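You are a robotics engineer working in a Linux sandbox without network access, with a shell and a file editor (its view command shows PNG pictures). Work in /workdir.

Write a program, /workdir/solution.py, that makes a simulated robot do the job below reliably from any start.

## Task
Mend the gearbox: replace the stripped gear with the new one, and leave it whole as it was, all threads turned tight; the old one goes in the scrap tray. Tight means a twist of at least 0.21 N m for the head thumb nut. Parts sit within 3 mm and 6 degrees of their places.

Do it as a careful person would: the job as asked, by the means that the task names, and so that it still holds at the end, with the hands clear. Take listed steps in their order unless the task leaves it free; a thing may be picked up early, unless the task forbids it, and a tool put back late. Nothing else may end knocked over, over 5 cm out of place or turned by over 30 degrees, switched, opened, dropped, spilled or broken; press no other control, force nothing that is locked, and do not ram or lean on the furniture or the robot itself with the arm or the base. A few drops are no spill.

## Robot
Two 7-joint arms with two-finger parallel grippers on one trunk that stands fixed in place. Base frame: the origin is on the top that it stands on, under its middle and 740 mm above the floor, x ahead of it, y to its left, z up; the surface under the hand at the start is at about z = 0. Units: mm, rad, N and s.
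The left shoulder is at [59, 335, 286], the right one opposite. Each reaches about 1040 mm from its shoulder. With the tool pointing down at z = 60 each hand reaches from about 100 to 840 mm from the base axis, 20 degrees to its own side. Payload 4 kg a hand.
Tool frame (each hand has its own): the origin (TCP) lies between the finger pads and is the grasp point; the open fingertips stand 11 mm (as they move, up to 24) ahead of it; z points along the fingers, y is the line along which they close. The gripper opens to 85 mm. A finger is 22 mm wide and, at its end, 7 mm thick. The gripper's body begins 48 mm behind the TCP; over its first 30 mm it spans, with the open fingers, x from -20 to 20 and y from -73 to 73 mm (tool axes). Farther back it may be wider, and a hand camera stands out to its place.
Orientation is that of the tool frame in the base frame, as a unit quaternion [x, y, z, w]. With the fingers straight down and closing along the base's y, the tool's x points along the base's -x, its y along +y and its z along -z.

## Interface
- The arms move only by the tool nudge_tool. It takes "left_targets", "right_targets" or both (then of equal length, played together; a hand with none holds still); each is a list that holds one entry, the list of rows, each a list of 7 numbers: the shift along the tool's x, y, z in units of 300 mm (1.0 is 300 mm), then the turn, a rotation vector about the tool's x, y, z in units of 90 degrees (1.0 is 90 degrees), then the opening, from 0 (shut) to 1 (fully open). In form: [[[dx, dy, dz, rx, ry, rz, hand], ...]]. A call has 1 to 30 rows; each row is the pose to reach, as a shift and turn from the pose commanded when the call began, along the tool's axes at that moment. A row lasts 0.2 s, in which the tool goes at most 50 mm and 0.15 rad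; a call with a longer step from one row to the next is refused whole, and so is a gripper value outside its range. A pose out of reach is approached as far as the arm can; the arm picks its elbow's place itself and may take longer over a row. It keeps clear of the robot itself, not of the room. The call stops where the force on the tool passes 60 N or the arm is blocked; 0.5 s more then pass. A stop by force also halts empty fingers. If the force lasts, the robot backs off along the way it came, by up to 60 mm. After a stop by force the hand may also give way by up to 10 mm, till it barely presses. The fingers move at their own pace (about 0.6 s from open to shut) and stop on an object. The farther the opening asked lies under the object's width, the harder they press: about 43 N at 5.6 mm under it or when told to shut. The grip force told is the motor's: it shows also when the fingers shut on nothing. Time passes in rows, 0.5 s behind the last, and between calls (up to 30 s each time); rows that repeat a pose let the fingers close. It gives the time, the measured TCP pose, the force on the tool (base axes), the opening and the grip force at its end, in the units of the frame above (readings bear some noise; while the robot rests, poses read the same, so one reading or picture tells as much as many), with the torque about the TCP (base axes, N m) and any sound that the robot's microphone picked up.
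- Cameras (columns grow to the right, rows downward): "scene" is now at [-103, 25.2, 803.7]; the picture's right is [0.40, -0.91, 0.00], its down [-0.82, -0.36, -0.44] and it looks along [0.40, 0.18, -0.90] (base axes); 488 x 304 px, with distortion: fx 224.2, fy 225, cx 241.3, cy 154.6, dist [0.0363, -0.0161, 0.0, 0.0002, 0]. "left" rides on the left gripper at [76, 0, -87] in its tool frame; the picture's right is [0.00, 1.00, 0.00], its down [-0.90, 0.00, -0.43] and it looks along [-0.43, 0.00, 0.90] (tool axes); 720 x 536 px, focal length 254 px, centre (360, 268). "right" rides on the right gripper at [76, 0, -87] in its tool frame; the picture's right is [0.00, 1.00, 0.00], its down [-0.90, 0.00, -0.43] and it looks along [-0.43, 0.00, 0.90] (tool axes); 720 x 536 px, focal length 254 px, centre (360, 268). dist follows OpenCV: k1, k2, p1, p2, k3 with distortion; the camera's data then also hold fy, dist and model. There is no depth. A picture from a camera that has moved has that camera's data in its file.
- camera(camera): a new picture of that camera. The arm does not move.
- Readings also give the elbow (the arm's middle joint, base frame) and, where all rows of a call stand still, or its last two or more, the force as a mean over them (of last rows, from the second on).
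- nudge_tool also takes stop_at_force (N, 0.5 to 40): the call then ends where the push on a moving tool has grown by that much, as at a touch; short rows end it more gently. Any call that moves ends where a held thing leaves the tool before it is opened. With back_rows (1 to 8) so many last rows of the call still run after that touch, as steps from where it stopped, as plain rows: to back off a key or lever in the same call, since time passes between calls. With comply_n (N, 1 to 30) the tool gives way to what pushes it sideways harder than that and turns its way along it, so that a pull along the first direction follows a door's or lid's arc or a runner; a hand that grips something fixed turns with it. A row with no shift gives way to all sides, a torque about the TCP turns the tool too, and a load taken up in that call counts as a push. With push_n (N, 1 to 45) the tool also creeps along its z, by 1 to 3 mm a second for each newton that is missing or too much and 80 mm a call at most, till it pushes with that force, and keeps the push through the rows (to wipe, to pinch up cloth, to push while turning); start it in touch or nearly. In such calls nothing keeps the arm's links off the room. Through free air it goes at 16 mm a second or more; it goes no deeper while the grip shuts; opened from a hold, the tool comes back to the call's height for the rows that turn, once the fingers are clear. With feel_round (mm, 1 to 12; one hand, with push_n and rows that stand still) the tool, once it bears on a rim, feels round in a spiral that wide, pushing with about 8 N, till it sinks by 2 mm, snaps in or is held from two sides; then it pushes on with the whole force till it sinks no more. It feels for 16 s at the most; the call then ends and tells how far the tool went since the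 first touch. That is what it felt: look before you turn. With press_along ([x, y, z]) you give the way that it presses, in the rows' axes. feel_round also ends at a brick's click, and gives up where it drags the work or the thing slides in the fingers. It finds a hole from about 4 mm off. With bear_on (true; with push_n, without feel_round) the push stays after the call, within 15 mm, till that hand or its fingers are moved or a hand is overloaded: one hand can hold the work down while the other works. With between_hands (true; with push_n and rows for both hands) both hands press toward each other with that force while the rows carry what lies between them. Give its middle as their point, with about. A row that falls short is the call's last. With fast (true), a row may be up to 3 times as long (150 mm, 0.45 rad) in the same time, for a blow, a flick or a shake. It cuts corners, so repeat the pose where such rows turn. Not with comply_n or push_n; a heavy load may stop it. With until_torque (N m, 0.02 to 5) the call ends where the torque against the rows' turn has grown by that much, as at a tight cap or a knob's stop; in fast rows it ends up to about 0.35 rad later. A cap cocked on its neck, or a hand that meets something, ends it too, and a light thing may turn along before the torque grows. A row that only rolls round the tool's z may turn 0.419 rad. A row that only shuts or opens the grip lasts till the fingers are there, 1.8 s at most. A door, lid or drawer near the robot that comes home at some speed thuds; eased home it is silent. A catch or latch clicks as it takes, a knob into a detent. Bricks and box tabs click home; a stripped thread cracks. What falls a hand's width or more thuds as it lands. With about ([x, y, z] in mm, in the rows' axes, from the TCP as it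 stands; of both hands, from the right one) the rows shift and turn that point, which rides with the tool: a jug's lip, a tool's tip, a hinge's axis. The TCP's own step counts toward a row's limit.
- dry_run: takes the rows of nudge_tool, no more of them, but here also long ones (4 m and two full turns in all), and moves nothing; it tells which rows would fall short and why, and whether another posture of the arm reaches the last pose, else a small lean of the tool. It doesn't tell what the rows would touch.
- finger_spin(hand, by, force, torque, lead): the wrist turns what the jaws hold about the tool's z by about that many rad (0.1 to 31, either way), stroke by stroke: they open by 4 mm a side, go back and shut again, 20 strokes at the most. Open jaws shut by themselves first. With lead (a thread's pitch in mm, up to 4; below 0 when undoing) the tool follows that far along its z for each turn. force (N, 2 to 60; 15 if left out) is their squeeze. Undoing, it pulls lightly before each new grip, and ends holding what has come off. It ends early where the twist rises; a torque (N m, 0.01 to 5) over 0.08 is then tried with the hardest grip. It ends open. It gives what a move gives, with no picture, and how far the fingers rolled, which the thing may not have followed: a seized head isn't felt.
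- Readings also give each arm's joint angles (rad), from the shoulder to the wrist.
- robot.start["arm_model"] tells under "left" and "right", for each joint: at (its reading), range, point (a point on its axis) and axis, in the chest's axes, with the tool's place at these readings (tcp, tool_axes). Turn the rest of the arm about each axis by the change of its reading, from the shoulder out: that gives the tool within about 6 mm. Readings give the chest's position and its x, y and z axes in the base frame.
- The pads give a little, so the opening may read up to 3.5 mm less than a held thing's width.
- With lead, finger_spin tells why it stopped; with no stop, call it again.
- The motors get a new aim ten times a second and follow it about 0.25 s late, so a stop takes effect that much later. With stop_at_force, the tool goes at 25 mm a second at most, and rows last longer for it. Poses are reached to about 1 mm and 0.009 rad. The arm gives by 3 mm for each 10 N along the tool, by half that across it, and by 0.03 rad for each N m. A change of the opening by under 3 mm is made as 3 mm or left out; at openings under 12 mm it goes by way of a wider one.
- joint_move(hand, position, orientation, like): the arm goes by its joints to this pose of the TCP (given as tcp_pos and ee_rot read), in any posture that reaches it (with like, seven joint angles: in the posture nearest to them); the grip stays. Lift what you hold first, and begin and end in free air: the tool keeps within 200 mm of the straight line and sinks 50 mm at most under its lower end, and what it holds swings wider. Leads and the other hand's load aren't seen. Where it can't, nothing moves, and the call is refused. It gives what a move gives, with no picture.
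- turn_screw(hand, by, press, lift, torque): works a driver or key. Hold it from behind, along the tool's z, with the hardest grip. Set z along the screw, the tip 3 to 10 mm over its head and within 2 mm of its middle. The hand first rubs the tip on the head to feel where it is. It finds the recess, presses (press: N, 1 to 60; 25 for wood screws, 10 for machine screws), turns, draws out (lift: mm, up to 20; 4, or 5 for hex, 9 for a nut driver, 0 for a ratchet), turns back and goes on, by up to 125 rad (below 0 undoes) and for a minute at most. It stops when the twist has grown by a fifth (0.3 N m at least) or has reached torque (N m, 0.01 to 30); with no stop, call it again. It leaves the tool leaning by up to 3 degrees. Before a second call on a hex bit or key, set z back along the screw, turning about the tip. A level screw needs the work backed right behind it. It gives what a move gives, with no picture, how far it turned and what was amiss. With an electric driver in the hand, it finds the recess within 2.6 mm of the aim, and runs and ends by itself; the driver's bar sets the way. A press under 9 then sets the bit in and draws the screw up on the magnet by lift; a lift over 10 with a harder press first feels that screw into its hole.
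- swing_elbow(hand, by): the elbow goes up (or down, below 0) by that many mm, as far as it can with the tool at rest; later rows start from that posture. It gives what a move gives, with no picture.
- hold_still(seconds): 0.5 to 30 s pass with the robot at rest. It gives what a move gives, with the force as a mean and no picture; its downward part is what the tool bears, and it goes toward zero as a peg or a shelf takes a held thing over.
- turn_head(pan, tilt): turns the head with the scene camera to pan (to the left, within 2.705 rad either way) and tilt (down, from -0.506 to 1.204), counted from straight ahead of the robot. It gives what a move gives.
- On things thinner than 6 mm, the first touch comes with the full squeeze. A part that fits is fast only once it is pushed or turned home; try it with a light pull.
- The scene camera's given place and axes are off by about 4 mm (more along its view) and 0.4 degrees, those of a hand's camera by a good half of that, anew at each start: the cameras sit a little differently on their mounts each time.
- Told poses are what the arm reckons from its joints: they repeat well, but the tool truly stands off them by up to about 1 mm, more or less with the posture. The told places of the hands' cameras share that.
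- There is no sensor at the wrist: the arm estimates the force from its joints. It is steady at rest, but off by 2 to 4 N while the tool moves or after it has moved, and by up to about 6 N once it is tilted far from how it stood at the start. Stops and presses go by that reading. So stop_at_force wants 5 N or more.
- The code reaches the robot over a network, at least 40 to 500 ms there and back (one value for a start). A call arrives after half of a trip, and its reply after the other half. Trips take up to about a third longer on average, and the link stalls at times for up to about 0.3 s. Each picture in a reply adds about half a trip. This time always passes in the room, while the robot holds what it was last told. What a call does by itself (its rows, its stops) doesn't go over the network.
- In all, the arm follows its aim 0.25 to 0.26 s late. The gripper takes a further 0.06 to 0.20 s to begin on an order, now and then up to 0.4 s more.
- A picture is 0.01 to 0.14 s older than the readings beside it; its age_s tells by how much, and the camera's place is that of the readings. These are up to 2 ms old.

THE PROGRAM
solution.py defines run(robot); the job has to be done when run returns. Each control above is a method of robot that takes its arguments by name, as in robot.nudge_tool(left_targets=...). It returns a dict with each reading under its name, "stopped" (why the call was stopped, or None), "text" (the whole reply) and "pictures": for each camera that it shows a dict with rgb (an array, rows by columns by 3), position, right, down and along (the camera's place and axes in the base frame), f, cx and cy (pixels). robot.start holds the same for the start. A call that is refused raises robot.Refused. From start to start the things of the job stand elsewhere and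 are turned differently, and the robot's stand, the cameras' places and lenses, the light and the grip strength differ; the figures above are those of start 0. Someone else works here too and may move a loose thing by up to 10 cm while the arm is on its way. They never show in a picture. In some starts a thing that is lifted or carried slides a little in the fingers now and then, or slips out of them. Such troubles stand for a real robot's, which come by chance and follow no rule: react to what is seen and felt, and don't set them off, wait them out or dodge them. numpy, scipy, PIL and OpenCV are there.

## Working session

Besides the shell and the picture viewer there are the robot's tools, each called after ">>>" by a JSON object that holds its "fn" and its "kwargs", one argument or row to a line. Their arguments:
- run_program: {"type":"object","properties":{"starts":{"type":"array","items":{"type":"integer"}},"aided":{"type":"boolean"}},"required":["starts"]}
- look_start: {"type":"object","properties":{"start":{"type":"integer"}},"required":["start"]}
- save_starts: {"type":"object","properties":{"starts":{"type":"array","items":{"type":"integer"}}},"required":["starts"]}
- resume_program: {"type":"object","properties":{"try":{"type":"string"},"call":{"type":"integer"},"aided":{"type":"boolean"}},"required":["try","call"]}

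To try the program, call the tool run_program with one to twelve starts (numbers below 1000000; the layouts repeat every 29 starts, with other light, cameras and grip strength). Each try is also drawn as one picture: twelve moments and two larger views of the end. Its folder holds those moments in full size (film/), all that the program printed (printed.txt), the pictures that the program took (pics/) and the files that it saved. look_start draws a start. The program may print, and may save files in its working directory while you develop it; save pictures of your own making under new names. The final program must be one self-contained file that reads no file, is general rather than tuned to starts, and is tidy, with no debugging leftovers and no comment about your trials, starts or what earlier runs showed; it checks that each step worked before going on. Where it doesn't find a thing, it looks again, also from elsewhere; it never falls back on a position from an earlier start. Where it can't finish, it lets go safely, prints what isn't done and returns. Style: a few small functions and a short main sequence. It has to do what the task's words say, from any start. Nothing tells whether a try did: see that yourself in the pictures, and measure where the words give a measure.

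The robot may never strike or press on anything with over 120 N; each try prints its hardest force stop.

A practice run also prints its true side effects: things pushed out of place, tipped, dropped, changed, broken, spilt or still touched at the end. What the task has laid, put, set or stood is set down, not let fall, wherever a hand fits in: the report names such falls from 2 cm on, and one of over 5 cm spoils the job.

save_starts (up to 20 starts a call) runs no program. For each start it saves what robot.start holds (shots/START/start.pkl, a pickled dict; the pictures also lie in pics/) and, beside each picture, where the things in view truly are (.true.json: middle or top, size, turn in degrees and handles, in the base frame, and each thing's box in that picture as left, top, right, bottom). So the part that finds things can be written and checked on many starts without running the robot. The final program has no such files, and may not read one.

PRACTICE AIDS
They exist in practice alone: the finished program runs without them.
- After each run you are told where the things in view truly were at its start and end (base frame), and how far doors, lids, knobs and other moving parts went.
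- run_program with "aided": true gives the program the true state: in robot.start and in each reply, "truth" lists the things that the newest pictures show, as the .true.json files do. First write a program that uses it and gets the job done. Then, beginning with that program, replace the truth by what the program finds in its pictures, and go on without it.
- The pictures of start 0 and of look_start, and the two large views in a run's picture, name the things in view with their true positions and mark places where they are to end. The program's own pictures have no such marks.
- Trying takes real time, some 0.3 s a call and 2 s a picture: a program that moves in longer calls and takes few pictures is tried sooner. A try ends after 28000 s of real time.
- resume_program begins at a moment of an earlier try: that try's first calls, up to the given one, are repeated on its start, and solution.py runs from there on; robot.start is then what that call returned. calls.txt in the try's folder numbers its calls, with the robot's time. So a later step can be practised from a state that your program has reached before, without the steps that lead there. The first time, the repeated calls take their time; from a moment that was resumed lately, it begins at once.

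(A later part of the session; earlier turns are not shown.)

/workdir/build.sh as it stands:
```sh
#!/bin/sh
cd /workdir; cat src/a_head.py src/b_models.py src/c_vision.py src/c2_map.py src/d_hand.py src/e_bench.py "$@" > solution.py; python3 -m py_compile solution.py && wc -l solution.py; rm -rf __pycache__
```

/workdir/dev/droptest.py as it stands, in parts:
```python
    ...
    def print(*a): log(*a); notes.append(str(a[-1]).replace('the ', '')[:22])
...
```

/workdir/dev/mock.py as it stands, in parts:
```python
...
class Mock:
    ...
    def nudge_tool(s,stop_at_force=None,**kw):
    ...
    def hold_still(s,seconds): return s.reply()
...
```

```bash
cd /workdir; cat src/e_bench.py
```

```text
# ---------------------------------------------------------------- bench

LOOKOUTS = [shift(x, y, 330) @ tool(yaw, 28) for x, y, yaw in (
    (290, 200, 70), (290, 20, 90), (290, -150, 90), (270, 330, 30), (380, 150, 90), (220, -280, 90))]
POSTURE = [0.0, 0.4, -0.4, 1.8, -0.3, 0.8, 1.9]
PARKED = shift(330, -480, 430) @ tool(0), [-0.9, 0.2, -0.3, 1.4, 0.0, 1.5, 2.0]
PROBES = [np.array([x, y, 0, 0, 0, yaw]) for x, y, yaw in (
    (0, 0, 0), (0, 0, 0), (1.2, 0, 0.8), (-1.2, 0, -0.8), (0, 1.2, 1.6), (0, -1.2, -1.6),
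    (1.6, 1.6, 0.4), (-1.6, -1.6, -0.4), (1.6, -1.6, 2.4), (-1.6, 1.6, -2.4))]
GLIMPSED, SEEN = 0.3, 0.55


class Bench:
    """What is known about the table, and the moves of the working hand over it."""

    def __init__(self, robot):
        self.robot, self.hand, self.other = robot, Hand(robot, 'left'), Hand(robot, 'right')
        self.old, self.new = make_gear('stripped gear', 'tan'), make_gear('new gear', 'green')
        self.stack = make_stack()
        self.built = [self.old, *self.stack]
        whole = PLATE + [solid for part in self.built for solid in placed(part.shape, shift(z=part.seat))]
        self.gearbox, self.tray = Thing('gearbox', whole, 360), Thing('scrap tray', TRAY, 90)
        self.clutter, self.heading, self.grip = None, 90.0, None

    # Seeing

    def survey(self):
        """Find the gearbox, the new gear and the tray, and map what else stands about."""
        self.other.rest_at(*PARKED)
        self.hand.rest_at(LOOKOUTS[0], POSTURE)
        scores, views = dict.fromkeys((self.gearbox, self.new, self.tray), SEEN), []
        for lookout in LOOKOUTS:
            self.hand.move(lookout)
            views.append(self.hand.look())
            for thing in scores:
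                poses = [at_height(shift(*lookout[:3, 3]), 0) @ turn(z=yaw) for yaw in range(0, thing.period or 1, 10)]
                _, pose = scan(views[-1:], thing.shape, poses, around(300, 5), 5)
                score, pose = track(views[-1], thing.shape, pose, thing.period, around(20, 1.3))
                if score > scores[thing]:
                    scores[thing], thing.pose, thing.lost = score, pose, False
            if len(views) >= 3 and not any(thing.lost for thing in scores):
                break
        else:
            raise Setback('not found: ' + ', '.join(thing.name for thing in scores if thing.lost))
        views += self.calibrate()
        bases = [disc('steel', 64, 0, 60, shift(*arm['point'][0][:2]))
                 for arm in (self.robot.start['arm_model'][side] for side in ('left', 'right'))]
        known = [solid for thing in scores for solid in placed(thing.shape, thing.pose)]
        self.clutter = np.maximum(clutter_heights(views, known), relief(bases))

    def calibrate(self):
        """Measure the mast from several sides, and with it how the camera sits on the hand."""
        box, views = self.gearbox, []
        self.hand.mount, self.heading = np.eye(4), 90 + wrap(yaw_of(box.pose) - 90, 180)
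        for yaw, pitch in ((self.heading, 30), (0, 0), (110, 0), (215, 0)):
            self.hand.move(shift(*box.pose[:2, 3], 195) @ tool(yaw, pitch))
            views.append(self.hand.look())
            if pitch:
                _, box.pose = max((track(views[0], box.shape, box.pose @ turn(z=half), 360) for half in (0, 180)),
                                  key=lambda found: found[0])
        box.pose, self.hand.mount = refine(views, box.shape, box.pose, (5, 5, 5, 0, 0, 3), (2, 2, 3, 0.3, 0.3, 0.3))
        if min(match(view, box.shape, box.pose) for view in views) < 0.45:
            raise Setback('the gearbox does not show clearly')
        box.pose, self.heading = at_height(box.pose, 0), 90 + wrap(yaw_of(box.pose) - 90, 180)
        for part in self.built:
            part.pose, part.lost = box.pose @ shift(z=part.seat), False
        return views

    def on_mast(self, part):
        return apart(part.pose, self.gearbox.pose) < 4 and part.pose[2, 3] < MAST_TOP and tilt_of(part.pose) < 20

    def heights(self, but=None):
        """The height of all that is known, but for one thing and what the hand holds."""
        solids = placed(FRAME, self.gearbox.pose)
        for thing in (self.tray, self.new, *self.built):
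            if not thing.lost and thing not in (but, self.hand.held):
                solids += placed(TRAY_WALLS if thing is self.tray else thing.shape, thing.pose)
        return np.maximum(self.clutter, relief(solids))

    def spot(self, view, thing, lying, radius):
        """Where within a radius a thing that lies like this fits the picture best."""
        places = lying[:3, 3] + around(radius, 4)
        places = places[lookup(self.clutter, cells(places)) < 30]
        if thing.lost:
            places[:, 2] -= span(thing.shape, lying)[0]
        if thing.lost and thing.seat:
            places[:, 2] += lookup(self.heights(), cells(places))
        places = places[np.linalg.norm(places[:, :2] - self.gearbox.pose[:2, 3], axis=1) > 20]
        period = thing.period if abs(lying[2, 2]) > 0.7 else 360
        yaws = np.arange(-period / 2, period / 2, 10) if period else [0]
        poses = [nudged(lying, [0, 0, 0, 0, 0, yaw]) for yaw in yaws]
        _, pose = scan([view], thing.shape, poses, places - lying[:3, 3], 4)
        return track(view, thing.shape, pose, period)

    def spot_on_mast(self, view, part):
        """How far down the mast a part is, and how it is turned."""
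        shape, top = part.shape, part.seat + span(part.shape)[1]
        if top < MAST_TOP:
            shape = [solid for solid in shape if solid[0] != 'hole']
            view.hide(placed([disc('steel', 5, top, MAST_TOP)], self.gearbox.pose))
        pose = shift(*self.gearbox.pose[:2, 3], part.pose[2, 3]) @ turn(z=yaw_of(part.pose))
        if part.lost:
            poses = [at_height(pose, z) @ turn(z=yaw) for yaw in range(0, part.period or 1, 10)
                     for z in (part.seat, PIN_TOP, MAST_SHOULDER, MAST_TOP) if z >= part.seat]
            _, pose = scan([view], shape, poses, around(0, 1), 3, exposed=0.4)
        score, pose = track(view, shape, pose, part.period, around(0, 1), lift=4, exposed=0.4)
        pose[:3, 3] = *self.gearbox.pose[:2, 3], part.seat if abs(pose[2, 3] - part.seat) < part.play else pose[2, 3]
        return score, pose

    def look_for(self, thing):
        """A new picture in which the other loose parts are masked."""
        view = self.hand.look()
        for other in (self.new, *self.built):
            if other is not thing and not other.lost and not self.on_mast(other):
                view.hide(placed(other.shape, other.pose))
        return view

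    def see(self, thing):
        """Measure a thing anew, which may have been moved; it counts as lost if it does not show."""
        view = self.look_for(thing)
        if self.on_mast(thing):
            score, pose = self.spot_on_mast(view, thing)
        else:
            score, pose = track(view, thing.shape, thing.pose, thing.period)
            score, pose = max((score + 0.05, pose), self.spot(view, thing, thing.pose, 115), key=lambda found: found[0])
        thing.lost = score < SEEN
        if not thing.lost:
            thing.pose = pose
        return not thing.lost

    def look_from(self, goal, thing):
        """A list with the picture from a pose, empty if the hand can't get there."""
        if not (self.allowed(goal) and self.hand.reaches(self.route(goal))):
            return []
        self.travel(goal)
        return [self.look_for(thing)]

    def study(self, part, place):
        """Measure from three sides how a part lies at about a place."""
        rounds = [[shift(*place, 90) @ turn(z=yaw) @ shift(x, y) @ tool(0, 30) for x, y in ((20, 80), (100, 0), (20, -80))]
                  for yaw in ALL_ROUND]
        goals = min(rounds, key=lambda goals: sum(self.effort(goal) if self.allowed(goal) else 1000 for goal in goals))
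        views = [view for goal in goals for view in self.look_from(goal, part)]
        score, pose = locate(views, part, place) if len(views) > 1 else (0, part.pose)
        if tilt_of(pose) < 5 and pose[2, 3] < 4:
            pose = shift(*pose[:2, 3]) @ turn(z=yaw_of(pose))
        return score, pose

    def search(self, thing):
        """Look for a lost thing from over where it was, then from the lookouts."""
        above = [(shift(*thing.pose[:2, 3], 220) @ tool(yaw, 30), 200) for yaw in (self.heading, 0)]
        here, doubts = shift(*thing.pose[:2, 3]) @ turn(z=yaw_of(thing.pose)), []
        for lookout, radius in above + [(pose, 500) for pose in LOOKOUTS]:
            for view in self.look_from(lookout, thing):
                view.hide([disc('steel', 15, 0, 15, shift(*pose[:2, 3])) for _, pose in doubts])
                found = [self.spot(view, thing, here @ way, radius) for way in TUMBLES[:3 if thing.seat else 1]]
                score, pose = max(found, key=lambda found: found[0] - tilt_of(found[1]) / 1000)
                if thing.seat:
                    on_mast = self.spot_on_mast(view, thing)
                    if on_mast[0] > max(SEEN, 0.85 * score):
                        score, pose = on_mast
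                    elif score > GLIMPSED:
                        score, pose = self.study(thing, (pose @ shift(z=span(thing.shape)[1] / 2))[:2, 3])
                        doubts.append((score, pose))
                if score > SEEN:
                    thing.pose, thing.lost = pose, False
                    return
        raise Setback(f'the {thing.name} is not to be seen')

    def find(self, thing):
        if thing.lost or not self.see(thing):
            self.search(thing)

    # Moving

    def route(self, goal):
        """The way to the goal, or to as low over it as is clear; a load is carried no higher than need be."""
        hand, heights = self.hand, np.maximum(cv2.dilate(self.heights(), brush(12)), 32) + 8
        way, bulk = hand.way(goal), cloud(hand.shape())
        floors = [pose[2, 3] + sunk(heights, apply(pose, bulk)) for pose in way]
        needs = maximum_filter1d(floors, 3)
        ahead = np.maximum.accumulate(needs[::-1])[::-1]
        levels = np.minimum(np.maximum.accumulate(needs), ahead) if hand.held else np.maximum(ahead, np.array(way)[:, 2, 3])
        first, *middle, last = map(at_height, way, levels)
        corners = [hand.pose, first, first, *middle, last, last, at_height(goal, max(floors[-1], goal[2, 3]))]
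        return [pose for leg in zip(corners, corners[1:]) for pose in steps(*leg, 25)]

    def travel(self, goal):
        self.hand.follow(self.route(goal))

    def choose(self, poses, opening, heights):
        """The first of the tool's poses that is clear and in reach."""
        bulk, failed = cloud(self.hand.shape(opening), 4), []
        for pose in poses:
            if sunk(heights, apply(pose, bulk)) < 1 and all(np.abs(change(pose, other) / (4, 4, 4, 1, 1, 1)).max() > 12 for other in failed):
                if self.hand.reaches([*self.route(pose), pose]):
                    return pose
                failed.append(pose)
        raise Setback('no pose of the hand is clear and in reach')

    def effort(self, pose):
        """How awkward a pose of the tool is; at the mast, only how far it is off the usual heading."""
        askew = abs(wrap(heading_of(pose) - self.heading))
        if apart(pose, self.gearbox.pose) < 20:
            return askew
        return self.hand.strain(pose) + 0.3 * askew + 300 * abs(pose[2, 1])

    def allowed(self, pose):
        """True where the tool points down, the arm is at ease and the wrist keeps off what stands behind the gearbox."""
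        return tilt_of(pose) > 115 and self.hand.strain(pose) < 250 and wrist_of(pose)[0] < self.gearbox.pose[0, 3] + 185

    def handiest(self, poses):
        return sorted(filter(self.allowed, poses), key=self.effort)

    def parking(self, part):
        """The tool's poses that stand a part on the table, the best first: long parts beside the gearbox, others before it."""
        best = shift(*((50, -160) if part.period == 180 else (-100, 60))) @ self.gearbox.pose
        turns = np.array([turn(z=self.heading + yaw) for yaw in range(0, 360, 30)]) @ self.hand.righted()
        poses = np.concatenate([shift(*place) @ turns for place in self.gearbox.pose[:3, 3] + around(320, 16)])
        return sorted(filter(self.allowed, poses), key=lambda pose: self.effort(pose) + apart(pose, best))

    def grasp(self, part):
        """Choose the first of a part's grips that can be had; the tool's pose in the frame of the part."""
        heights = self.heights(part)
        for self.grip in part.grips:
            with suppress(Setback):
                pose = self.choose(self.handiest(part.pose @ self.grip.poses), self.grip.width + SPARE, heights)
                return inverse(part.pose) @ pose
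        raise Setback(f'the fingers cannot get at the {part.name}')

    def reach(self, part):
        """Bring the open jaws round a part, looking again on the way."""
        for _ in range(6):
            if part.lost:
                self.search(part)
            expected, grasp = part.pose, self.grasp(part)
            self.hand.grip(self.grip.width + SPARE)
            self.travel(expected @ grasp)
            if self.see(part) and np.abs(change(expected, part.pose)).max() < 8:
                break
        else:
            raise Setback(f'the {part.name} does not stay in view')
        goal = part.pose @ grasp
        self.hand.move(at_height(goal, self.hand.pose[2, 3]))
        if self.hand.feel(goal[2, 3] - self.hand.pose[2, 3], 10) and self.hand.pose[2, 3] > goal[2, 3] + 4:
            raise Setback(f'the fingers met something on the way to the {part.name}')

    def take(self, part):
        if self.hand.held is not part:
            self.reach(part)
            self.hand.grip(0)
            if abs(self.hand.width - self.grip.width) > 3.5:
                raise Setback(f'the fingers missed the {part.name}')
            self.hand.hold(part)

    def take_upright(self, part):
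        """Take a part by its first grip; one that has tumbled or is hemmed in is laid aside first."""
        for _ in range(4):
            self.take(part)
            if self.grip is part.grips[0] and tilt_of(part.pose) < 3:
                return
            self.lay_aside(part)
        raise Setback(f'the {part.name} does not come to stand upright')

    def lift_off(self, part):
        if self.on_mast(part) and self.hand.feel(MAST_TOP + 8 - part.pose[2, 3], 15):
            raise Setback(f'the {part.name} sticks on the mast')

    def lower(self, floor, force=6):
        """Let the load down until it touches; how far above the floor it then is."""
        self.hand.feel(floor - 6 - self.hand.bottom(), force)
        return self.hand.bottom() - floor

    def release(self):
        self.hand.release()
        self.travel(self.hand.pose)

    def set_down(self, part, floor):
        if self.lower(floor) > 10:
            raise Setback(f'something is under the {part.name}')
        part.lost = tilt_of(part.pose) > 5
        part.pose = shift(*part.pose[:2, 3], floor) @ turn(z=yaw_of(part.pose))
        self.hand.release()
        self.hand.move(self.hand.pose @ shift(z=-20))
        self.travel(self.hand.pose)
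        self.find(part)

    # Steps of the job

    def unscrew(self, nut):
        self.reach(nut)
        if self.hand.spin('come off', by=-25, force=30, lead=-1.0) is None:
            raise Setback('the nut does not come off')
        nut.pose = self.hand.measured @ inverse(nut.grips[0].poses[0])
        self.hand.hold(nut)

    def lay_aside(self, part):
        """Put a part on a free patch of the table beside the gearbox, as upright as the hand can turn it."""
        self.take(part)
        self.lift_off(part)
        obstacles = cv2.dilate(self.heights(), brush(30))
        self.travel(self.choose(self.parking(part), self.hand.width + SPARE, obstacles))
        self.set_down(part, 0)

    def in_tray(self, gear):
        return np.abs((inverse(self.tray.pose) @ gear.pose)[:3, 3]).max() < 25

    def scrap(self, gear):
        self.take_upright(gear)
        self.lift_off(gear)
        for _ in range(5):
            if self.tray.lost:
                self.search(self.tray)
            expected = self.tray.pose
            turns = np.array([turn(z=self.heading + yaw) for yaw in ALL_ROUND]) @ self.hand.righted()
            poses = self.handiest(shift(*expected[:2, 3], TRAY_FLOOR) @ turns)
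            self.travel(self.choose(poses, self.hand.width + SPARE, self.heights()))
            if self.see(self.tray) and apart(expected, self.tray.pose) < 6:
                break
        self.set_down(gear, TRAY_FLOOR)
        if not (self.see(self.tray) and self.in_tray(gear)):
            raise Setback('the stripped gear is not in the tray')

    def over_seat(self, part):
        """The tool's pose that has the held part over its seat, at its present height."""
        heading = self.heading
        if part.period:
            heading += wrap(yaw_of(self.gearbox.pose) + heading_of(inverse(self.hand.offset)) - heading, part.period)
        return shift(*self.gearbox.pose[:2, 3], self.hand.bottom()) @ turn(z=heading) @ self.hand.righted()

    def slide_on(self, part):
        """Let the held part down the mast; where it catches, try a little to the side."""
        if not self.on_mast(part):
            self.travel(self.over_seat(part))
        for probe in PROBES:
            if part.pose[2, 3] > MAST_TOP - 15:
                score, pose = track(self.hand.look(), part.shape, part.pose, part.period, lift=1, exposed=0.3)
                if score > SEEN:
                    part.pose = pose
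                    self.hand.hold(part)
            self.hand.move(nudged(self.hand.pose, change(self.hand.measured, self.over_seat(part)) + probe))
            if self.lower(part.seat, 8) < 4:
                return
            self.hand.feel(4, 15)
        raise Setback(f'the {part.name} does not go down to its seat')

    def seated(self, part):
        error = change(self.gearbox.pose @ shift(z=part.seat), part.pose)
        return self.on_mast(part) and abs(error[2]) < 5 and (not part.period or abs(wrap(error[5], part.period)) < 2.5)

    def fit(self, part):
        for _ in range(4):
            self.take_upright(part)
            self.slide_on(part)
            self.release()
            self.find(part)
            if self.seated(part):
                return
        raise Setback(f'the {part.name} does not sit right')

    def screw_on(self, nut):
        if self.on_mast(nut):
            self.unscrew(nut)
        nut.seat = THREAD_START
        self.fit(nut)
        self.reach(nut)
        turns = self.hand.spin('rose to the torque', by=25, force=20, lead=1.0, torque=0.35)
        self.release()
        if turns is None or abs(turns - THREAD_TURNS) > 1.3:
            raise Setback('the nut does not get tight at the end of its thread')

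    def let_go(self):
        """Stand down what the hand holds, open it and lift it clear."""
        part = self.hand.held
        if part:
            try:
                self.lay_aside(part)
            except Setback:
                if self.hand.held:
                    self.lower(0)
                part.lost = True
        self.hand.release()
        with suppress(Setback):
            self.hand.move(at_height(self.hand.pose, max(300, self.hand.pose[2, 3])))
            self.hand.move(LOOKOUTS[0])
        if self.hand.pose[2, 3] < 200:
            raise Setback('the hand does not come clear')
        self.hand.rest_at(LOOKOUTS[0], POSTURE)

    def make_room(self, part):
        """Move the loose parts that lie close to one that gives trouble."""
        self.search(part)
        for other in (self.new, *self.stack):
            if other is not part and not (other.lost or self.on_mast(other)) and apart(other.pose, part.pose) < 90:
                self.lay_aside(other)

    def attempt(self, step, *things):
        """Do a step of the job, starting it anew after a setback; True once it has worked."""
        for retry in range(6):
            try:
                if retry:
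                    self.let_go()
                if retry == 2 and things:
                    self.make_room(*things)
                step(*things)
                return True
            except Setback as setback:
                print('Setback:', setback)
                for thing in things:
                    thing.lost = thing is not self.hand.held
        return False


def run(robot):
    bench = Bench(robot)
    *stack, nut = bench.stack
    plan = [(bench.survey,), (bench.unscrew, nut),
            *((bench.lay_aside, part) for part in (nut, *reversed(stack))),
            (bench.scrap, bench.old),
            *((bench.fit, part) for part in (bench.new, *stack)),
            (bench.screw_on, nut)]
    while plan and bench.attempt(*plan[0]):
        plan.pop(0)
    with suppress(Setback):
        bench.let_go()
    for step, *things in plan:
        print('Not done:', step.__name__.replace('_', ' '), *(thing.name for thing in things))
    if not plan:
        print('The gearbox is mended.')
```

```bash
cd /workdir; ls runs/028_start90; grep -n "finger_spin" runs/028_start90/calls.txt | tail; grep -n -i "spin" runs/028_start90/verbose.txt | tail -8 | cut -c1-900; cat dev/harness.py; cat dev/mock.py | head -80
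```

```text
calls.txt
film
film.png
log.pkl
pics
printed.txt
solution.py
verbose.txt
23:23 126.0 s finger_spin
24:24 198.1 s finger_spin
25:25 268.7 s finger_spin
213:213 683.3 s finger_spin
214:214 743.3 s finger_spin
215:215 809.2 s finger_spin

# ---- dev harness
import pickle, builtins, traceback, time, sys
_f = open('verbose.txt', 'w'); _LOG = []; _S = dict(t=0, truth=[], bench=None)
def log(*a):
    _f.write(f"{_S['t']:6.1f} " + ' '.join(str(x) for x in a) + '\n'); _f.flush()
def print(*a):
    log(*a)
    if a[0] == 'Not done:' and _S.setdefault('nd', a) != a: return
    builtins.print(f"{_S['t']:.0f}", ' '.join(str(x) for x in a)[:150])
np.set_printoptions(precision=1, suppress=True, linewidth=200)
_H = {'new gear': 23, 'stripped gear': 23, 'bearing block': 12, 'swash plate': 18, 'rotor head': 30, 'shaft collar': 14, 'thumb nut': 13, 'scrap tray': 26}
def _true(thing):
    for t in _S['truth']:
        if t['name'].endswith(thing.name) and 'centre' in t:
            mid = (thing.pose @ shift(0, -5 * (thing.name == 'swash plate'), _H[thing.name] / 2))[:3, 3]
            return f"true {t['centre']} {t['yaw']} tilt {t['tilt']} ERR {mid - t['centre']} {wrap(yaw_of(thing.pose) - t['yaw'], thing.period or 1e-9):.1f}"
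    return 'no truth'
def _p(pose): return f"{pose[:3, 3]} y{yaw_of(pose):.1f} t{tilt_of(pose):.0f}"
_read = Hand.read
def read(self, reply):
    _S['t'] = reply['clock']
    extra = [l[:110] for l in reply['text'].split('\n') if not l.startswith(('left_', 'right_', 'chest', 'head pan', 'clock', 'stops so far', 'left joints', 'right joints'))]
    r = _read(self, reply)
    if not reply.get('pictures'): log('      .', self.side[0], self.measured[:3, 3], f'h{heading_of(self.measured):.0f} p{180 - tilt_of(self.measured):.0f} w{self.width}', 'F', reply[self.side + '_wrist_force'], 'q', np.array(self.joints), extra or '')
    return r
Hand.read = read
_look = Hand.look
def look(self):
    m = self.measured; v = _look(self); h = self; self = _S['bench']; log('    settle', change(m, h.measured), 'err', change(h.pose, h.measured))
    st = {t.name: (t.pose.copy() if t.pose is not None else None, t.lost) for t in (self.gearbox, self.tray, self.new, *self.built)}
    _LOG.append(dict(t=_S['t'], pic=_S['pic'], truth=_S['truth'], tool=h.measured.copy(), width=h.width, mount=h.mount, state=st, held=h.held and h.held.name, by='/'.join(f.name for f in traceback.extract_stack()[-6:-1] if f.name in ('see', 'study', 'search', 'survey', 'calibrate', 'slide_on'))))
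    return v
Hand.look = look
_View = View.__init__
def _vinit(self, picture, *a):
    p = dict(picture); p['rgb'] = cv2.imencode('.png', np.asarray(p['rgb']))[1]; _S['pic'] = p; _View(self, picture, *a)
View.__init__ = _vinit
_track = track
def track(view, shape, pose, period, *a, **k):
    s, p = _track(view, shape, pose, period, *a, **k); log(f'    track #{len(_LOG) - 1} {s:.2f}', _p(p))
    h = _S['bench'].hand.held
    if h and shape is h.shape: q, h.pose = h.pose, p; log('    held', change(q, p), _true(h)); h.pose = q
    return s, p
_see = Bench.see
def see(self, thing, *a):
    r = _see(self, thing, *a); log('   see', thing.name, r, _p(thing.pose), _true(thing)); return r
Bench.see = see
_study = Bench.study
def study(self, part, place):
    n = len(_LOG); t = time.time(); s, p = _study(self, part, place); q, part.pose = part.pose, p
    log(f'   study #{n} {s:.2f}', part.name, np.array(place), _p(p), _true(part), f'{time.time() - t:.0f}s'); part.pose = q
    for e in _LOG[n:]: e['study'] = n, part.name, place
    return s, p
Bench.study = study
_grasp = Bench.grasp
def grasp(self, part):
    r = _grasp(self, part); log('   grip', part.grips.index(self.grip), f'lean {180 - tilt_of(part.pose @ r):.0f}'); return r
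Bench.grasp = grasp
def _wrap(name):
    f = getattr(Bench, name)
    def g(self, *a, **k):
        _S['bench'] = self; log(name.upper(), *(x.name for x in a if isinstance(x, Thing))); r = f(self, *a, **k)
        if name == 'lower': log('   lower ->', round(r, 1))
        if name == 'survey': log('   box', _p(self.gearbox.pose), 'mount', change(np.eye(4), self.hand.mount))
        return r
    g.__name__ = name; setattr(Bench, name, g)
for _n in ('survey', 'unscrew', 'lay_aside', 'scrap', 'fit', 'screw_on', 'let_go', 'search', 'take', 'slide_on', 'lower'): _wrap(_n)
_run = run
class _Robot:
    def __init__(self, robot): self._r = robot
    def __getattr__(self, n): return getattr(self._r, n)
    def camera(self, **k):
        r = self._r.camera(**k); _S['truth'] = r.get('truth', []); return r
def run(robot):
    t0 = time.time(); robot = _Robot(robot)
    try: _run(robot)
    except Exception: builtins.print(traceback.format_exc()[-700:]); log(traceback.format_exc())
    log('wall', time.time() - t0)
    pickle.dump((_LOG, _S['bench'].clutter), open('log.pkl', 'wb'))
"""Kinematic stand-in for smoke tests only."""
import sys,os,pickle,numpy as np,cv2
from scipy.spatial.transform import Rotation
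S={}; exec(compile(open('/workdir/solution.py').read(),'solution.py','exec'),S) if (os.makedirs('/tmp/mock',exist_ok=True) or os.chdir('/tmp/mock') or 1) else 0
shift,turn,apply,inverse,placed,tilt_of,apart=(S[k] for k in 'shift turn apply inverse placed tilt_of apart'.split())
RGB=dict(background=(150,150,150),red=(190,25,20),green=(70,170,90),blue=(10,40,140),brass=(210,165,55),tan=(205,185,150),black=(18,18,20),steel=(165,167,170),hole=(40,40,40))
CAM=np.eye(4); CAM[:3]=np.array([[0,1,0],[-0.902,0,-0.4317],[-0.4317,0,0.902],[76,0,-87]]).T
class Refused(Exception): pass
class Mock:
    Refused=Refused
    def __init__(s,events=()):
        s.T=dict(left=shift(420,190,330)@S['tool'](0),right=shift(420,-190,380)@S['tool'](0)); s.w=dict(left=85.,right=85.); s.t=0; s.held={}; s.spins=0; s.events=list(events)
        s.M=shift(315,-90)@turn(z=-90); s.tray=shift(265,282)@turn(z=20)
        s.P=[S['make_gear']('stripped gear','tan'),*S['make_stack'](),S['make_gear']('new gear','green')]
        for p in s.P: p.pose=s.M@shift(z=p.seat)
        s.P[-1].pose=shift(200,80); s.P[5].seat=136
        s.start=s.reply(); s.start['pictures']={k:s.pic(k) for k in s.T}; s.start['arm_model']={k:dict(point=[[60,y,-128],[59,y,0]]) for k,y in(('left',330),('right',-330))}
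    def reply(s,text='',stopped=None):
        r=dict(text=text,stopped=stopped,clock=s.t,pictures={})
        for k,T in s.T.items():
            r.update({k+'_tcp_pos':T[:3,3].round(1).tolist(),k+'_ee_rot':Rotation.from_matrix(T[:3,:3]).as_quat().tolist(),k+'_gripper_width':s.w[k],k+'_wrist_force':[0,0,0],k+'_joint angles':[0]*6+[np.radians(S['wrap'](110-S['heading_of'](T)))]})
        return r
    def pic(s,k):
        C=s.T[k]@CAM; im=np.full((1072,1440,3),215,np.uint8); sol=placed(S['FRAME'],s.M)+placed(S['TRAY_WALLS'],s.tray)+[S['box']('black',100,200,0,1,shift(520,0)),S['box']('brass',100,100,0,20,shift(320,-470))]
        for p in s.P: sol+=[(c,v) for c,v in placed(p.shape,p.pose) if np.ptp(v[:,2])>0.01 or v[0,2]>apply(p.pose,S['cloud'](p.shape))[:,2].mean()]
        for c,v in sorted(sol,key=lambda x:round(x[1][:,2].max(),2))+placed(S['jaws'](s.w[k]),s.T[k]):
            q=apply(inverse(C),v)
            if q[:,2].max()>1: S['fill'](im,(q[:,:2]/np.maximum(q[:,2:],1)*254.2+[360,268])*2-0.5,RGB[c])
        return dict(rgb=cv2.resize(im,(720,536),interpolation=cv2.INTER_AREA),right=C[:3,0],down=C[:3,1],along=C[:3,2],position=C[:3,3],f=254.2,cx=360.,cy=268.)
    def camera(s,camera): return dict(pictures={camera:s.pic(camera.replace('scene','left'))})
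    def floor(s,p): return p.seat if apart(p.pose,s.M)<1.6 else 142 if apart(p.pose,s.M)<10 else 4 if apart(p.pose,s.tray)<30 else 0
    def low(s,p): return min(v[:,2].min() for c,v in placed(p.shape,p.pose))
    def setw(s,k,w):
        if k in s.held:
            if w<s.w[k]+1: return
            p,_=s.held.pop(k)
            if not any(q is p for q,_ in s.held.values()):
                if s.low(p)-s.floor(p)>6: print('MOCK: dropped',p.name,s.low(p))
                if tilt_of(p.pose)<80: p.pose=shift(*p.pose[:2,3],s.floor(p))@turn(z=S['yaw_of'](p.pose))
        elif w<s.w[k]:
            tip=s.T[k][:3,3]; c=[]
            for p in s.P:
                q=apply(inverse(s.T[k]),np.concatenate([v for c_,v in placed(p.shape,p.pose)]+[apply(p.pose,S['cloud'](p.shape,2))])); q=q[(abs(q[:,0])<11)&(q[:,2]<S['tip_ahead'](p.grips[0].width))&(q[:,2]>-15)&(abs(q[:,1])<s.w[k]/2+1)]
                if len(q)>5: c.append((p.pose[2,3],p,np.ptp(q[:,1])))
            if c:
                _,p,ww=max(c,key=lambda x:x[0]); ww=min((g.width for g in p.grips),key=lambda x:abs(x-ww))
                if w<ww: s.held[k]=p,inverse(s.T[k])@p.pose; s.w[k]=ww; return
        s.w[k]=w
    def nudge_tool(s,stop_at_force=None,**kw):
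        k='left' if 'left_targets' in kw else 'right'; rows=kw[k+'_targets'][0]; T0=s.T[k]; assert 1<=len(rows)<=30; last=T0
        for r in rows:
            T=T0@shift(*np.array(r[:3])*300)@turn(*np.array(r[3:6])*90); d=S['change'](last,T); last=T; s.t+=0.2
            if np.linalg.norm(d[:3])>50 or np.linalg.norm(d[3:])>8.59 or not 0<=r[6]<=1: raise AssertionError(('row',d,r))
            s.T[k]=T; s.setw(k,r[6]*85)
            if k in s.held:
                p,o=s.held[k]; p.pose=T@o; g=s.floor(p)-s.low(p)
                if g>0 and d[2]<0 and stop_at_force: s.T[k]=shift(z=g)@T; p.pose=s.T[k]@o; return s.reply('changed by as much','force')
                for e in s.events:
                    if e[0]==p.name and e[1](p,s):
                        s.events.remove(e); del s.held[k]; s.w[k]=0; p.pose=e[2](p,s); print('MOCK: slip',p.name); return s.reply('left the tool','the held thing left the tool')
        s.t+=0.5; return s.reply()
    def dry_run(s,**kw): return dict(text='every row is in reach')
    def hold_still(s,seconds): return s.reply()
    def joint_move(s,hand,position,orientation,like=None):
        s.T[hand]=shift(*position)@turn(*Rotation.from_quat(orientation).as_rotvec(degrees=True))
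        if hand in s.held: s.held[hand][0].pose=s.T[hand]@s.held[hand][1]
        return s.reply()
    def finger_spin(s,hand,by,force,lead,torque=None):
        s.spins+=1; n=s.P[5]; dz=shift(z=-2*np.sign(by)); s.T[hand]=dz@s.T[hand]; n.pose=dz@n.pose
        if s.spins%3: return s.reply('fingers rolled: 15.7')|{'fingers rolled':15.7}
        if by<0: s.setw(hand,0)
        return s.reply('fingers rolled: 6.5\n'+('it has come off its thread and is still held' if by<0 else 'rose to the torque'))|{'fingers rolled':6.5}
def drop(name,way=None,d=130):
    return name,lambda p,s:apart(p.pose,s.M)>d,lambda p,s:shift(200,-250)@turn(z=40)@(np.eye(4) if way is None else shift(z=-S['span'](p.shape,S['TUMBLES'][way])[0])@S['TUMBLES'][way])
if __name__=='__main__':
    m=Mock(eval(sys.argv[1]) if len(sys.argv)>1 else ()); S['run'](m)
    print('t',round(m.t),[(p.name[:6],S['change'](m.M@shift(z=p.seat),p.pose).round(0).tolist()) for p in m.P])
```

```bash
cd /workdir; ./build.sh && OMP_NUM_THREADS=1 timeout 300 python3 dev/mock.py | tail -20; tail -30 runs/028_start90/calls.txt | cut -c1-200; cat runs/028_start90/printed.txt | tail
```

```text
1146 solution.py
The gearbox is mended.
t 280 [('stripp', [-50.0, 372.0, -28.0, 0.0, 0.0, -45.0]), ('bearin', [-0.0, -0.0, 0.0, 0.0, 0.0, 0.0]), ('shaft ', [-0.0, -0.0, 0.0, 0.0, 0.0, -0.0]), ('swash ', [-0.0, -0.0, 0.0, 0.0, 0.0, -0.0]), ('rotor ', [-0.0, -0.0, 0.0, 0.0, 0.0, 0.0]), ('thumb ', [-0.0, 0.0, -6.0, 0.0, 0.0, -0.0]), ('new ge', [-0.0, -0.0, 0.0, -0.0, -0.0, -165.0])]
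191 591.6 s nudge_tool
192 591.8 s camera
193 592.4 s dry_run
194 593.3 s nudge_tool
195 597.5 s nudge_tool
196 597.7 s camera
197 598.9 s nudge_tool
198 601.6 s nudge_tool
199 603.0 s nudge_tool
200 606.9 s nudge_tool
201 607.2 s camera
202 608.4 s nudge_tool
203 610.4 s nudge_tool
204 611.5 s nudge_tool
205 613.2 s nudge_tool
206 613.5 s camera
207 614.0 s dry_run
208 615.0 s nudge_tool
209 616.7 s nudge_tool
210 616.9 s camera
211 618.2 s nudge_tool
212 619.9 s nudge_tool
213 683.3 s finger_spin
214 743.3 s finger_spin
215 809.2 s finger_spin
216 810.3 s nudge_tool
217 812.0 s nudge_tool
218 813.2 s nudge_tool
219 815.1 s nudge_tool
220 820.7 s joint_move
821 The gearbox is mended.
```

```bash
cd /workdir; grep -n "rolled" runs/028_start9*/verbose.txt | cut -c1-520 | grep -v "^$" | awk -F'q \\[' '{print $1 " | " $2}' | cut -c1-420 | tail -14
```

```text
runs/028_start95/verbose.txt:361: 741.9       . l [ 265.4 -139.8  158.6] h-90 p1 w46.8 F [-0.3, 4.5, 0.7]  |  0.6  0.9 -1.1  1.5  0.8  1.3  2.9] ['fingers rolled: 12.566', 'strokes: 5']
runs/028_start95/verbose.txt:362: 804.0       . l [ 264.9 -140.   157.4] h75 p1 w44.9 F [-1.3, 4.3, -1.5]  |  0.9  0.7 -0.4  1.5  0.3  1.   0.5] ['fingers rolled: 9.652', 'strokes: 6', 'stopped: the twist at the wrist rose to the torque asked for']
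runs/028_start96/verbose.txt:39: 112.3       . l [ 265.7 -139.3  158.4] h-51 p1 w47.7 F [-0.7, -0.5, 0.7]  |  1.5  0.7  0.7  1.5 -0.5  1.1 -3. ] ['fingers rolled: -13.265', 'strokes: 5']
runs/028_start96/verbose.txt:40: 184.3       . l [ 265.5 -139.   161. ] h-50 p1 w47.7 F [-0.6, -0.7, 0.6]  |  1.6  0.7  0.7  1.5 -0.5  1.1 -3. ] ['fingers rolled: -12.566', 'strokes: 5']
runs/028_start96/verbose.txt:41: 254.1       . l [ 265.1 -139.3  168.4] h-50 p1 w31.7 F [-1.6, 0.5, -0.8]  |  1.6  0.7  0.8  1.5 -0.5  1.2 -3. ] ['fingers rolled: -12.566', 'strokes: 5', 'stopped: it has come off its thread and is still held']
runs/028_start96/verbose.txt:359: 649.9       . l [ 265.3 -139.3  160.6] h-90 p1 w47.2 F [-1.2, 0.8, 0.7]  |  0.6  0.9 -1.1  1.5  0.8  1.3  2.9] ['fingers rolled: 15.708', 'strokes: 6']
runs/028_start96/verbose.txt:360: 709.9       . l [ 265.  -139.4  159.2] h-89 p1 w46.7 F [-1.5, 0.6, 0.4]  |  0.6  0.9 -1.1  1.5  0.8  1.3  2.9] ['fingers rolled: 12.566', 'strokes: 5']
runs/028_start96/verbose.txt:361: 771.9       . l [ 264.7 -139.6  157.3] h77 p1 w44.8 F [-0.4, 0.9, 0.5]  |  0.9  0.6 -0.4  1.5  0.3  1.   0.4] ['fingers rolled: 9.634', 'strokes: 6', 'stopped: the twist at the wrist rose to the torque asked for']
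runs/028_start97/verbose.txt:39: 131.8       . l [314.4 -90.7 158. ] h-30 p1 w47.6 F [1.6, 0.9, -0.9]  |  1.6  0.7  1.   1.6 -0.7  1.2 -3.1] ['fingers rolled: -13.631', 'strokes: 6']
runs/028_start97/verbose.txt:40: 203.7       . l [314.2 -90.7 160. ] h-31 p0 w47.6 F [0.9, 0.4, -1.8]  |  1.6  0.7  1.   1.6 -0.7  1.2 -3.1] ['fingers rolled: -12.566', 'strokes: 5']
runs/028_start97/verbose.txt:41: 273.1       . l [313.8 -90.1 167.5] h-31 p0 w32.0 F [0.2, 1.4, -1.5]  |  1.6  0.8  1.1  1.6 -0.7  1.2 -3. ] ['fingers rolled: -12.566', 'strokes: 5', 'stopped: it has come off its thread and is still held']
runs/028_start97/verbose.txt:393: 769.8       . l [313.7 -91.4 160.7] h-81 p1 w47.6 F [0.6, 1.1, -2.3]  |  0.5  0.8 -1.1  1.6  0.8  1.2  2.9] ['fingers rolled: 15.533', 'strokes: 6']
runs/028_start97/verbose.txt:394: 829.3       . l [314.1 -91.1 159.8] h-81 p1 w47.6 F [1.7, -0.2, -0.9]  |  0.4  0.8 -1.1  1.6  0.8  1.2  2.9] ['fingers rolled: 12.566', 'strokes: 5']
runs/028_start97/verbose.txt:395: 895.6       . l [313.7 -90.6 159.4] h86 p1 w47.6 F [1.5, 1.4, -2.0]  |  0.8  0.6 -0.4  1.6  0.3  1.   0.4] ['fingers rolled: 10.35', 'strokes: 6', 'stopped: the twist at the wrist rose to the torque asked for']
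```

```bash
cd /workdir; cp solution.py /tmp/final_candidate.py; cat > solution.py <<'EOF'
import numpy as np
from scipy.spatial.transform import Rotation
def run(robot):
    def show(tag, r):
        R = Rotation.from_quat(r['left_ee_rot']).as_matrix()
        print(tag, 'yaw %.1f' % np.degrees(np.arctan2(R[1,0], R[0,0])), 'w', r['left_gripper_width'], 'Tz', r['left_wrist_torque'], r['stopped'])
    show('start', robot.start)
    print(robot.start['text'][-400:])
    show('shut', robot.nudge_tool(left_targets=[[[0,0,0,0,0,0,0]]]))
    show('still', robot.hold_still(seconds=1))
    for k in range(14):
        robot.nudge_tool(left_targets=[[[0,0,0,0,0,-(0.7 if k < 8 else 3)/90,0]]])
        show(f'undo {k}', robot.hold_still(seconds=0.5))
EOF
```

```text
(no output)
```

>>> {"fn": "resume_program", "kwargs": {
  "try": "028_start90",
  "call": 215,
  "aided": true
}}

```text
start 90: the program ran to its end; ended at 843 s after 30 calls; force stops 0; side effects: rotor nut is still touched; picture: runs/030_start90/film.png
truly, at the start (base frame, mm): new gear middle [166.0, -13.0, 12.0], turned 51.0 degrees; bearing block middle [315.0, -90.0, 62.0], turned -90.0 degrees; swash plate middle [310.0, -90.0, 91.0], turned -90.0 degrees; rotor head middle [315.0, -90.0, 115.0], turned -90.0 degrees; head thumb nut middle [315.0, -90.0, 136.0], turned -90.0 degrees; stripped gear middle [315.0, -90.0, 44.0], turned -90.0 degrees; scrap tray top [219.0, 324.0, 4.0], turned -64.0 degrees; leaflet middle [512.0, -36.0, 133.0], turned -84.0 degrees; scrap tray middle [219.0, 324.0, 13.0], turned -64.0 degrees; blue tool box lid middle [623.0, -445.0, 270.0], turned to -0.0 degrees (shut 0.0, open 100.0)
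truly, at the end (base frame, mm): new gear middle [315.0, -90.0, 44.0], turned 156.0 degrees; bearing block middle [315.0, -91.0, 62.0], turned -90.0 degrees; swash plate middle [310.0, -90.0, 91.0], turned -89.0 degrees; rotor head middle [315.0, -90.0, 115.0], turned -90.0 degrees; head thumb nut middle [315.0, -90.0, 136.0], turned 89.0 degrees; stripped gear middle [216.0, 324.0, 16.0], turned -123.0 degrees; scrap tray top [219.0, 324.0, 4.0], turned -64.0 degrees; leaflet middle [512.0, -36.0, 133.0], turned -84.0 degrees; blue tool box lid middle [623.0, -445.0, 270.0], turned to -0.0 degrees (shut 0.0, open 100.0); folded orange t-shirt middle [320.0, -473.0, 31.0], turned -89.0 degrees; folded orange t-shirt middle [328.0, -468.0, 10.0], turned -91.0 degrees; blue tool box middle [631.0, -448.0, 115.0], turned 65.0 degrees
truly, parts that move: blue tool box lid turns from 0 (shut) to 100 (open) degrees: -0 at the start, -0 to -0 on the way, -0 at the end
start yaw -91.3 w 47.6 Tz [0.17, 0.09, 0.07] the twist at the wrist rose to the torque asked for
.13, 0.15, -0.26]
right_gripper_width: 85.3
right_gripper_force: 0.2
right_joint angles: [-1.665, 0.489, -1.866, 1.449, 0.482, 1.817, 3.03]
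right_elbow: [27.8, -520.0, 659.9]
chest position: [-0.1, -0.0, 285.8]
chest axes: [[1.0, 0.0, 0.0], [0.0, 1.0, 0.0], [0.0, 0.0, 1.0]]
head pan, tilt: [0.461, 1.201]
fingers rolled: 10.332
strokes: 6
stopped: the twist at the wrist rose to the torque asked for
shut yaw -91.5 w 29.5 Tz [0.19, 0.1, 0.19] None
still yaw -91.5 w 29.5 Tz [0.25, -0.02, -0.08] None
undo 0 yaw -90.8 w 29.5 Tz [0.23, 0.25, -0.14] None
undo 1 yaw -90.0 w 29.5 Tz [0.04, 0.05, -0.16] None
undo 2 yaw -89.4 w 29.5 Tz [0.24, 0.21, -0.12] None
undo 3 yaw -88.5 w 29.5 Tz [0.21, 0.18, -0.21] None
undo 4 yaw -88.2 w 29.5 Tz [0.16, -0.08, -0.11] None
undo 5 yaw -87.5 w 29.5 Tz [0.22, 0.23, -0.11] None
undo 6 yaw -86.8 w 29.5 Tz [0.07, -0.14, -0.04] None
undo 7 yaw -85.9 w 29.5 Tz [0.17, 0.03, -0.18] None
undo 8 yaw -82.8 w 29.5 Tz [0.23, 0.09, 0.07] None
undo 9 yaw -79.9 w 29.5 Tz [0.01, 0.32, 0.1] None
undo 10 yaw -76.9 w 29.5 Tz [-0.06, 0.26, 0.15] None
undo 11 yaw -73.7 w 29.5 Tz [0.12, 0.11, -0.01] None
undo 12 yaw -70.6 w 29.5 Tz [0.12, 0.35, -0.08] None
undo 13 yaw -67.8 w 29.5 Tz [0.09, 0.22, -0.03] None
```

```bash
cd /workdir; cat > solution.py <<'EOF'
import numpy as np
from scipy.spatial.transform import Rotation
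def run(robot):
    def meas(tag, n=24):
        rs = [robot.hold_still(seconds=0.5) for _ in range(n)]
        r = rs[-1]; t = np.array([x['left_wrist_torque'][2] for x in rs])
        R = Rotation.from_quat(r['left_ee_rot']).as_matrix()
        print(tag, 'yaw %.1f' % np.degrees(np.arctan2(R[1,0], R[0,0])), 'w', r['left_gripper_width'], 'Tz %.3f +- %.3f' % (t.mean(), t.std() / n ** .5), [l for l in r['text'].split('\n') if 'sound' in l or 'heard' in l])
    def roll(deg, o):
        r = robot.nudge_tool(left_targets=[[[0,0,0,0,0,deg/90,o]]])
        if r['stopped']: print(r['stopped'])
    o = 0.56
    meas('open')
    roll(-4, o); meas('open, undo way')
    roll(4, o); meas('open, tighten way')
    roll(0, 0); meas('shut')
    for k in range(3):
        roll(0.8, 0); meas(f'tighten {k}')
    for k in range(8):
        roll(-1.5, 0); meas(f'undo {k}')
EOF
```

```text
(no output)
```

>>> {"fn": "resume_program", "kwargs": {
  "try": "028_start90",
  "call": 215
}}

```text
start 90: the program ran to its end; ended at 1266 s after 374 calls; force stops 0; side effects: rotor nut is still touched; picture: runs/031_start90/film.png
truly, at the start (base frame, mm): new gear middle [166.0, -13.0, 12.0], turned 51.0 degrees; bearing block middle [315.0, -90.0, 62.0], turned -90.0 degrees; swash plate middle [310.0, -90.0, 91.0], turned -90.0 degrees; rotor head middle [315.0, -90.0, 115.0], turned -90.0 degrees; head thumb nut middle [315.0, -90.0, 136.0], turned -90.0 degrees; stripped gear middle [315.0, -90.0, 44.0], turned -90.0 degrees; scrap tray top [219.0, 324.0, 4.0], turned -64.0 degrees; leaflet middle [512.0, -36.0, 133.0], turned -84.0 degrees; scrap tray middle [219.0, 324.0, 13.0], turned -64.0 degrees; blue tool box lid middle [623.0, -445.0, 270.0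], turned to -0.0 degrees (shut 0.0, open 100.0)
truly, at the end (base frame, mm): new gear middle [315.0, -90.0, 44.0], turned 156.0 degrees; bearing block middle [315.0, -91.0, 62.0], turned -90.0 degrees; swash plate middle [310.0, -90.0, 91.0], turned -89.0 degrees; rotor head middle [315.0, -90.0, 115.0], turned -90.0 degrees; head thumb nut middle [315.0, -90.0, 136.0], turned 76.0 degrees; stripped gear middle [216.0, 324.0, 16.0], turned -123.0 degrees; scrap tray top [219.0, 324.0, 4.0], turned -64.0 degrees; leaflet middle [512.0, -36.0, 133.0], turned -84.0 degrees; blue tool box lid middle [623.0, -445.0, 270.0], turned to -0.0 degrees (shut 0.0, open 100.0); folded orange t-shirt middle [320.0, -473.0, 31.0], turned -89.0 degrees; folded orange t-shirt middle [328.0, -468.0, 10.0], turned -91.0 degrees; blue tool box middle [631.0, -448.0, 115.0], turned 65.0 degrees
truly, parts that move: blue tool box lid turns from 0 (shut) to 100 (open) degrees: -0 at the start, -0 to -0 on the way, -0 at the end
open yaw -91.3 w 47.6 Tz 0.066 +- 0.001 []
open, undo way yaw -87.4 w 47.6 Tz 0.056 +- 0.001 []
open, tighten way yaw -91.3 w 47.6 Tz 0.000 +- 0.000 []
shut yaw -91.5 w 29.5 Tz -0.030 +- 0.019 []
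tighten 0 yaw -91.8 w 29.5 Tz -0.031 +- 0.022 []
tighten 1 yaw -92.8 w 29.5 Tz 0.097 +- 0.029 []
tighten 2 yaw -93.5 w 29.5 Tz 0.120 +- 0.024 []
undo 0 yaw -92.1 w 29.5 Tz -0.019 +- 0.019 []
undo 1 yaw -90.6 w 29.5 Tz -0.083 +- 0.020 []
undo 2 yaw -89.2 w 29.5 Tz -0.050 +- 0.022 []
undo 3 yaw -87.7 w 29.5 Tz -0.022 +- 0.020 []
undo 4 yaw -86.2 w 29.5 Tz -0.063 +- 0.019 []
undo 5 yaw -84.7 w 29.5 Tz -0.044 +- 0.020 []
undo 6 yaw -83.0 w 29.5 Tz -0.075 +- 0.024 []
undo 7 yaw -81.5 w 29.5 Tz -0.052 +- 0.013 []
```

```bash
cd /workdir; cat > solution.py <<'EOF'
import numpy as np
from scipy.spatial.transform import Rotation
def run(robot):
    def meas(tag, n=12):
        rs = [robot.hold_still(seconds=0.5) for _ in range(n)]
        r = rs[-1]; t = np.array([x['left_wrist_torque'][2] for x in rs])
        R = Rotation.from_quat(r['left_ee_rot']).as_matrix()
        print(tag, 'yaw %.1f' % np.degrees(np.arctan2(R[1,0], R[0,0])), 'w', r['left_gripper_width'], 'Tz %.3f +- %.3f' % (t.mean(), t.std() / n ** .5), r['left_wrist_force'])
    def roll(deg, o):
        r = robot.nudge_tool(left_targets=[[[0,0,0,0,0,deg/90,o]]])
        extra = [l[:110] for l in r['text'].split('\n') if not l.startswith(('left_', 'right_', 'chest', 'head pan', 'clock', 'stops so far', 'left joints', 'right joints'))]
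        if extra: print(extra)
    roll(0, 0); meas('shut')
    for k in range(14):
        roll(3 if k < 8 else 6, 0); meas(f'tighten {k}')
    for k in range(8):
        roll(-3 if k < 4 else -12, 0); meas(f'undo {k}')
EOF
```

```text
(no output)
```

>>> {"fn": "resume_program", "kwargs": {
  "try": "028_start90",
  "call": 215
}}

```text
start 90: the program ran to its end; ended at 1174 s after 299 calls; force stops 0; side effects: rotor nut is still touched; picture: runs/032_start90/film.png
truly, at the start (base frame, mm): new gear middle [166.0, -13.0, 12.0], turned 51.0 degrees; bearing block middle [315.0, -90.0, 62.0], turned -90.0 degrees; swash plate middle [310.0, -90.0, 91.0], turned -90.0 degrees; rotor head middle [315.0, -90.0, 115.0], turned -90.0 degrees; head thumb nut middle [315.0, -90.0, 136.0], turned -90.0 degrees; stripped gear middle [315.0, -90.0, 44.0], turned -90.0 degrees; scrap tray top [219.0, 324.0, 4.0], turned -64.0 degrees; leaflet middle [512.0, -36.0, 133.0], turned -84.0 degrees; scrap tray middle [219.0, 324.0, 13.0], turned -64.0 degrees; blue tool box lid middle [623.0, -445.0, 270.0], turned to -0.0 degrees (shut 0.0, open 100.0)
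truly, at the end (base frame, mm): new gear middle [315.0, -90.0, 44.0], turned 156.0 degrees; bearing block middle [315.0, -91.0, 62.0], turned -90.0 degrees; swash plate middle [310.0, -90.0, 91.0], turned -89.0 degrees; rotor head middle [315.0, -90.0, 115.0], turned -90.0 degrees; head thumb nut middle [315.0, -90.0, 136.0], turned 111.0 degrees; stripped gear middle [216.0, 324.0, 16.0], turned -123.0 degrees; scrap tray top [219.0, 324.0, 4.0], turned -64.0 degrees; leaflet middle [512.0, -36.0, 133.0], turned -84.0 degrees; blue tool box lid middle [623.0, -445.0, 270.0], turned to -0.0 degrees (shut 0.0, open 100.0); folded orange t-shirt middle [320.0, -473.0, 31.0], turned -89.0 degrees; folded orange t-shirt middle [328.0, -468.0, 10.0], turned -91.0 degrees; blue tool box middle [631.0, -448.0, 115.0], turned 65.0 degrees
truly, parts that move: blue tool box lid turns from 0 (shut) to 100 (open) degrees: -0 at the start, -0 to -0 on the way, -0 at the end
shut yaw -91.5 w 29.5 Tz 0.032 +- 0.035 [0.4, 0.2, 0.9]
tighten 0 yaw -94.0 w 29.5 Tz 0.237 +- 0.025 [-0.1, 0.7, 0.0]
tighten 1 yaw -96.8 w 29.5 Tz 0.301 +- 0.039 [-0.9, 0.8, -0.3]
tighten 2 yaw -99.8 w 29.5 Tz 0.335 +- 0.038 [-0.5, 0.4, 0.1]
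tighten 3 yaw -102.7 w 29.5 Tz 0.311 +- 0.038 [-0.3, 1.7, 1.2]
tighten 4 yaw -105.7 w 30.0 Tz 0.325 +- 0.036 [-0.7, 1.1, 0.9]
tighten 5 yaw -108.7 w 30.0 Tz 0.345 +- 0.029 [0.0, 1.6, 0.1]
tighten 6 yaw -111.5 w 30.4 Tz 0.400 +- 0.017 [0.3, 1.0, 0.4]
tighten 7 yaw -114.7 w 30.8 Tz 0.294 +- 0.028 [-0.7, 1.3, 0.7]
tighten 8 yaw -120.7 w 31.2 Tz 0.293 +- 0.029 [-0.4, 3.7, 0.2]
tighten 9 yaw -127.1 w 32.1 Tz 0.036 +- 0.018 [-2.2, -0.8, -0.8]
tighten 10 yaw -133.2 w 32.1 Tz -0.003 +- 0.036 [1.5, 1.1, 0.0]
tighten 11 yaw -139.3 w 31.6 Tz -0.017 +- 0.032 [-0.2, 1.3, -0.3]
tighten 12 yaw -145.6 w 30.8 Tz -0.253 +- 0.037 [-1.3, 2.3, 0.9]
tighten 13 yaw -151.2 w 29.5 Tz -0.060 +- 0.026 [-0.8, 0.4, 0.4]
undo 0 yaw -148.5 w 29.5 Tz -0.177 +- 0.031 [0.7, -0.8, 0.6]
undo 1 yaw -145.4 w 29.5 Tz -0.316 +- 0.020 [0.3, 0.9, 0.3]
undo 2 yaw -142.3 w 29.5 Tz -0.231 +- 0.035 [1.0, 1.1, 0.0]
undo 3 yaw -139.5 w 29.5 Tz -0.272 +- 0.033 [-0.5, 2.4, 0.1]
undo 4 yaw -127.4 w 29.5 Tz -0.003 +- 0.028 [0.0, -1.0, 0.4]
undo 5 yaw -115.4 w 29.5 Tz -0.022 +- 0.008 [-0.4, 0.1, 0.4]
undo 6 yaw -103.2 w 29.5 Tz 0.019 +- 0.002 [-0.4, 0.5, -0.2]
undo 7 yaw -91.5 w 29.5 Tz 0.096 +- 0.002 [-1.8, 0.5, -0.9]
```

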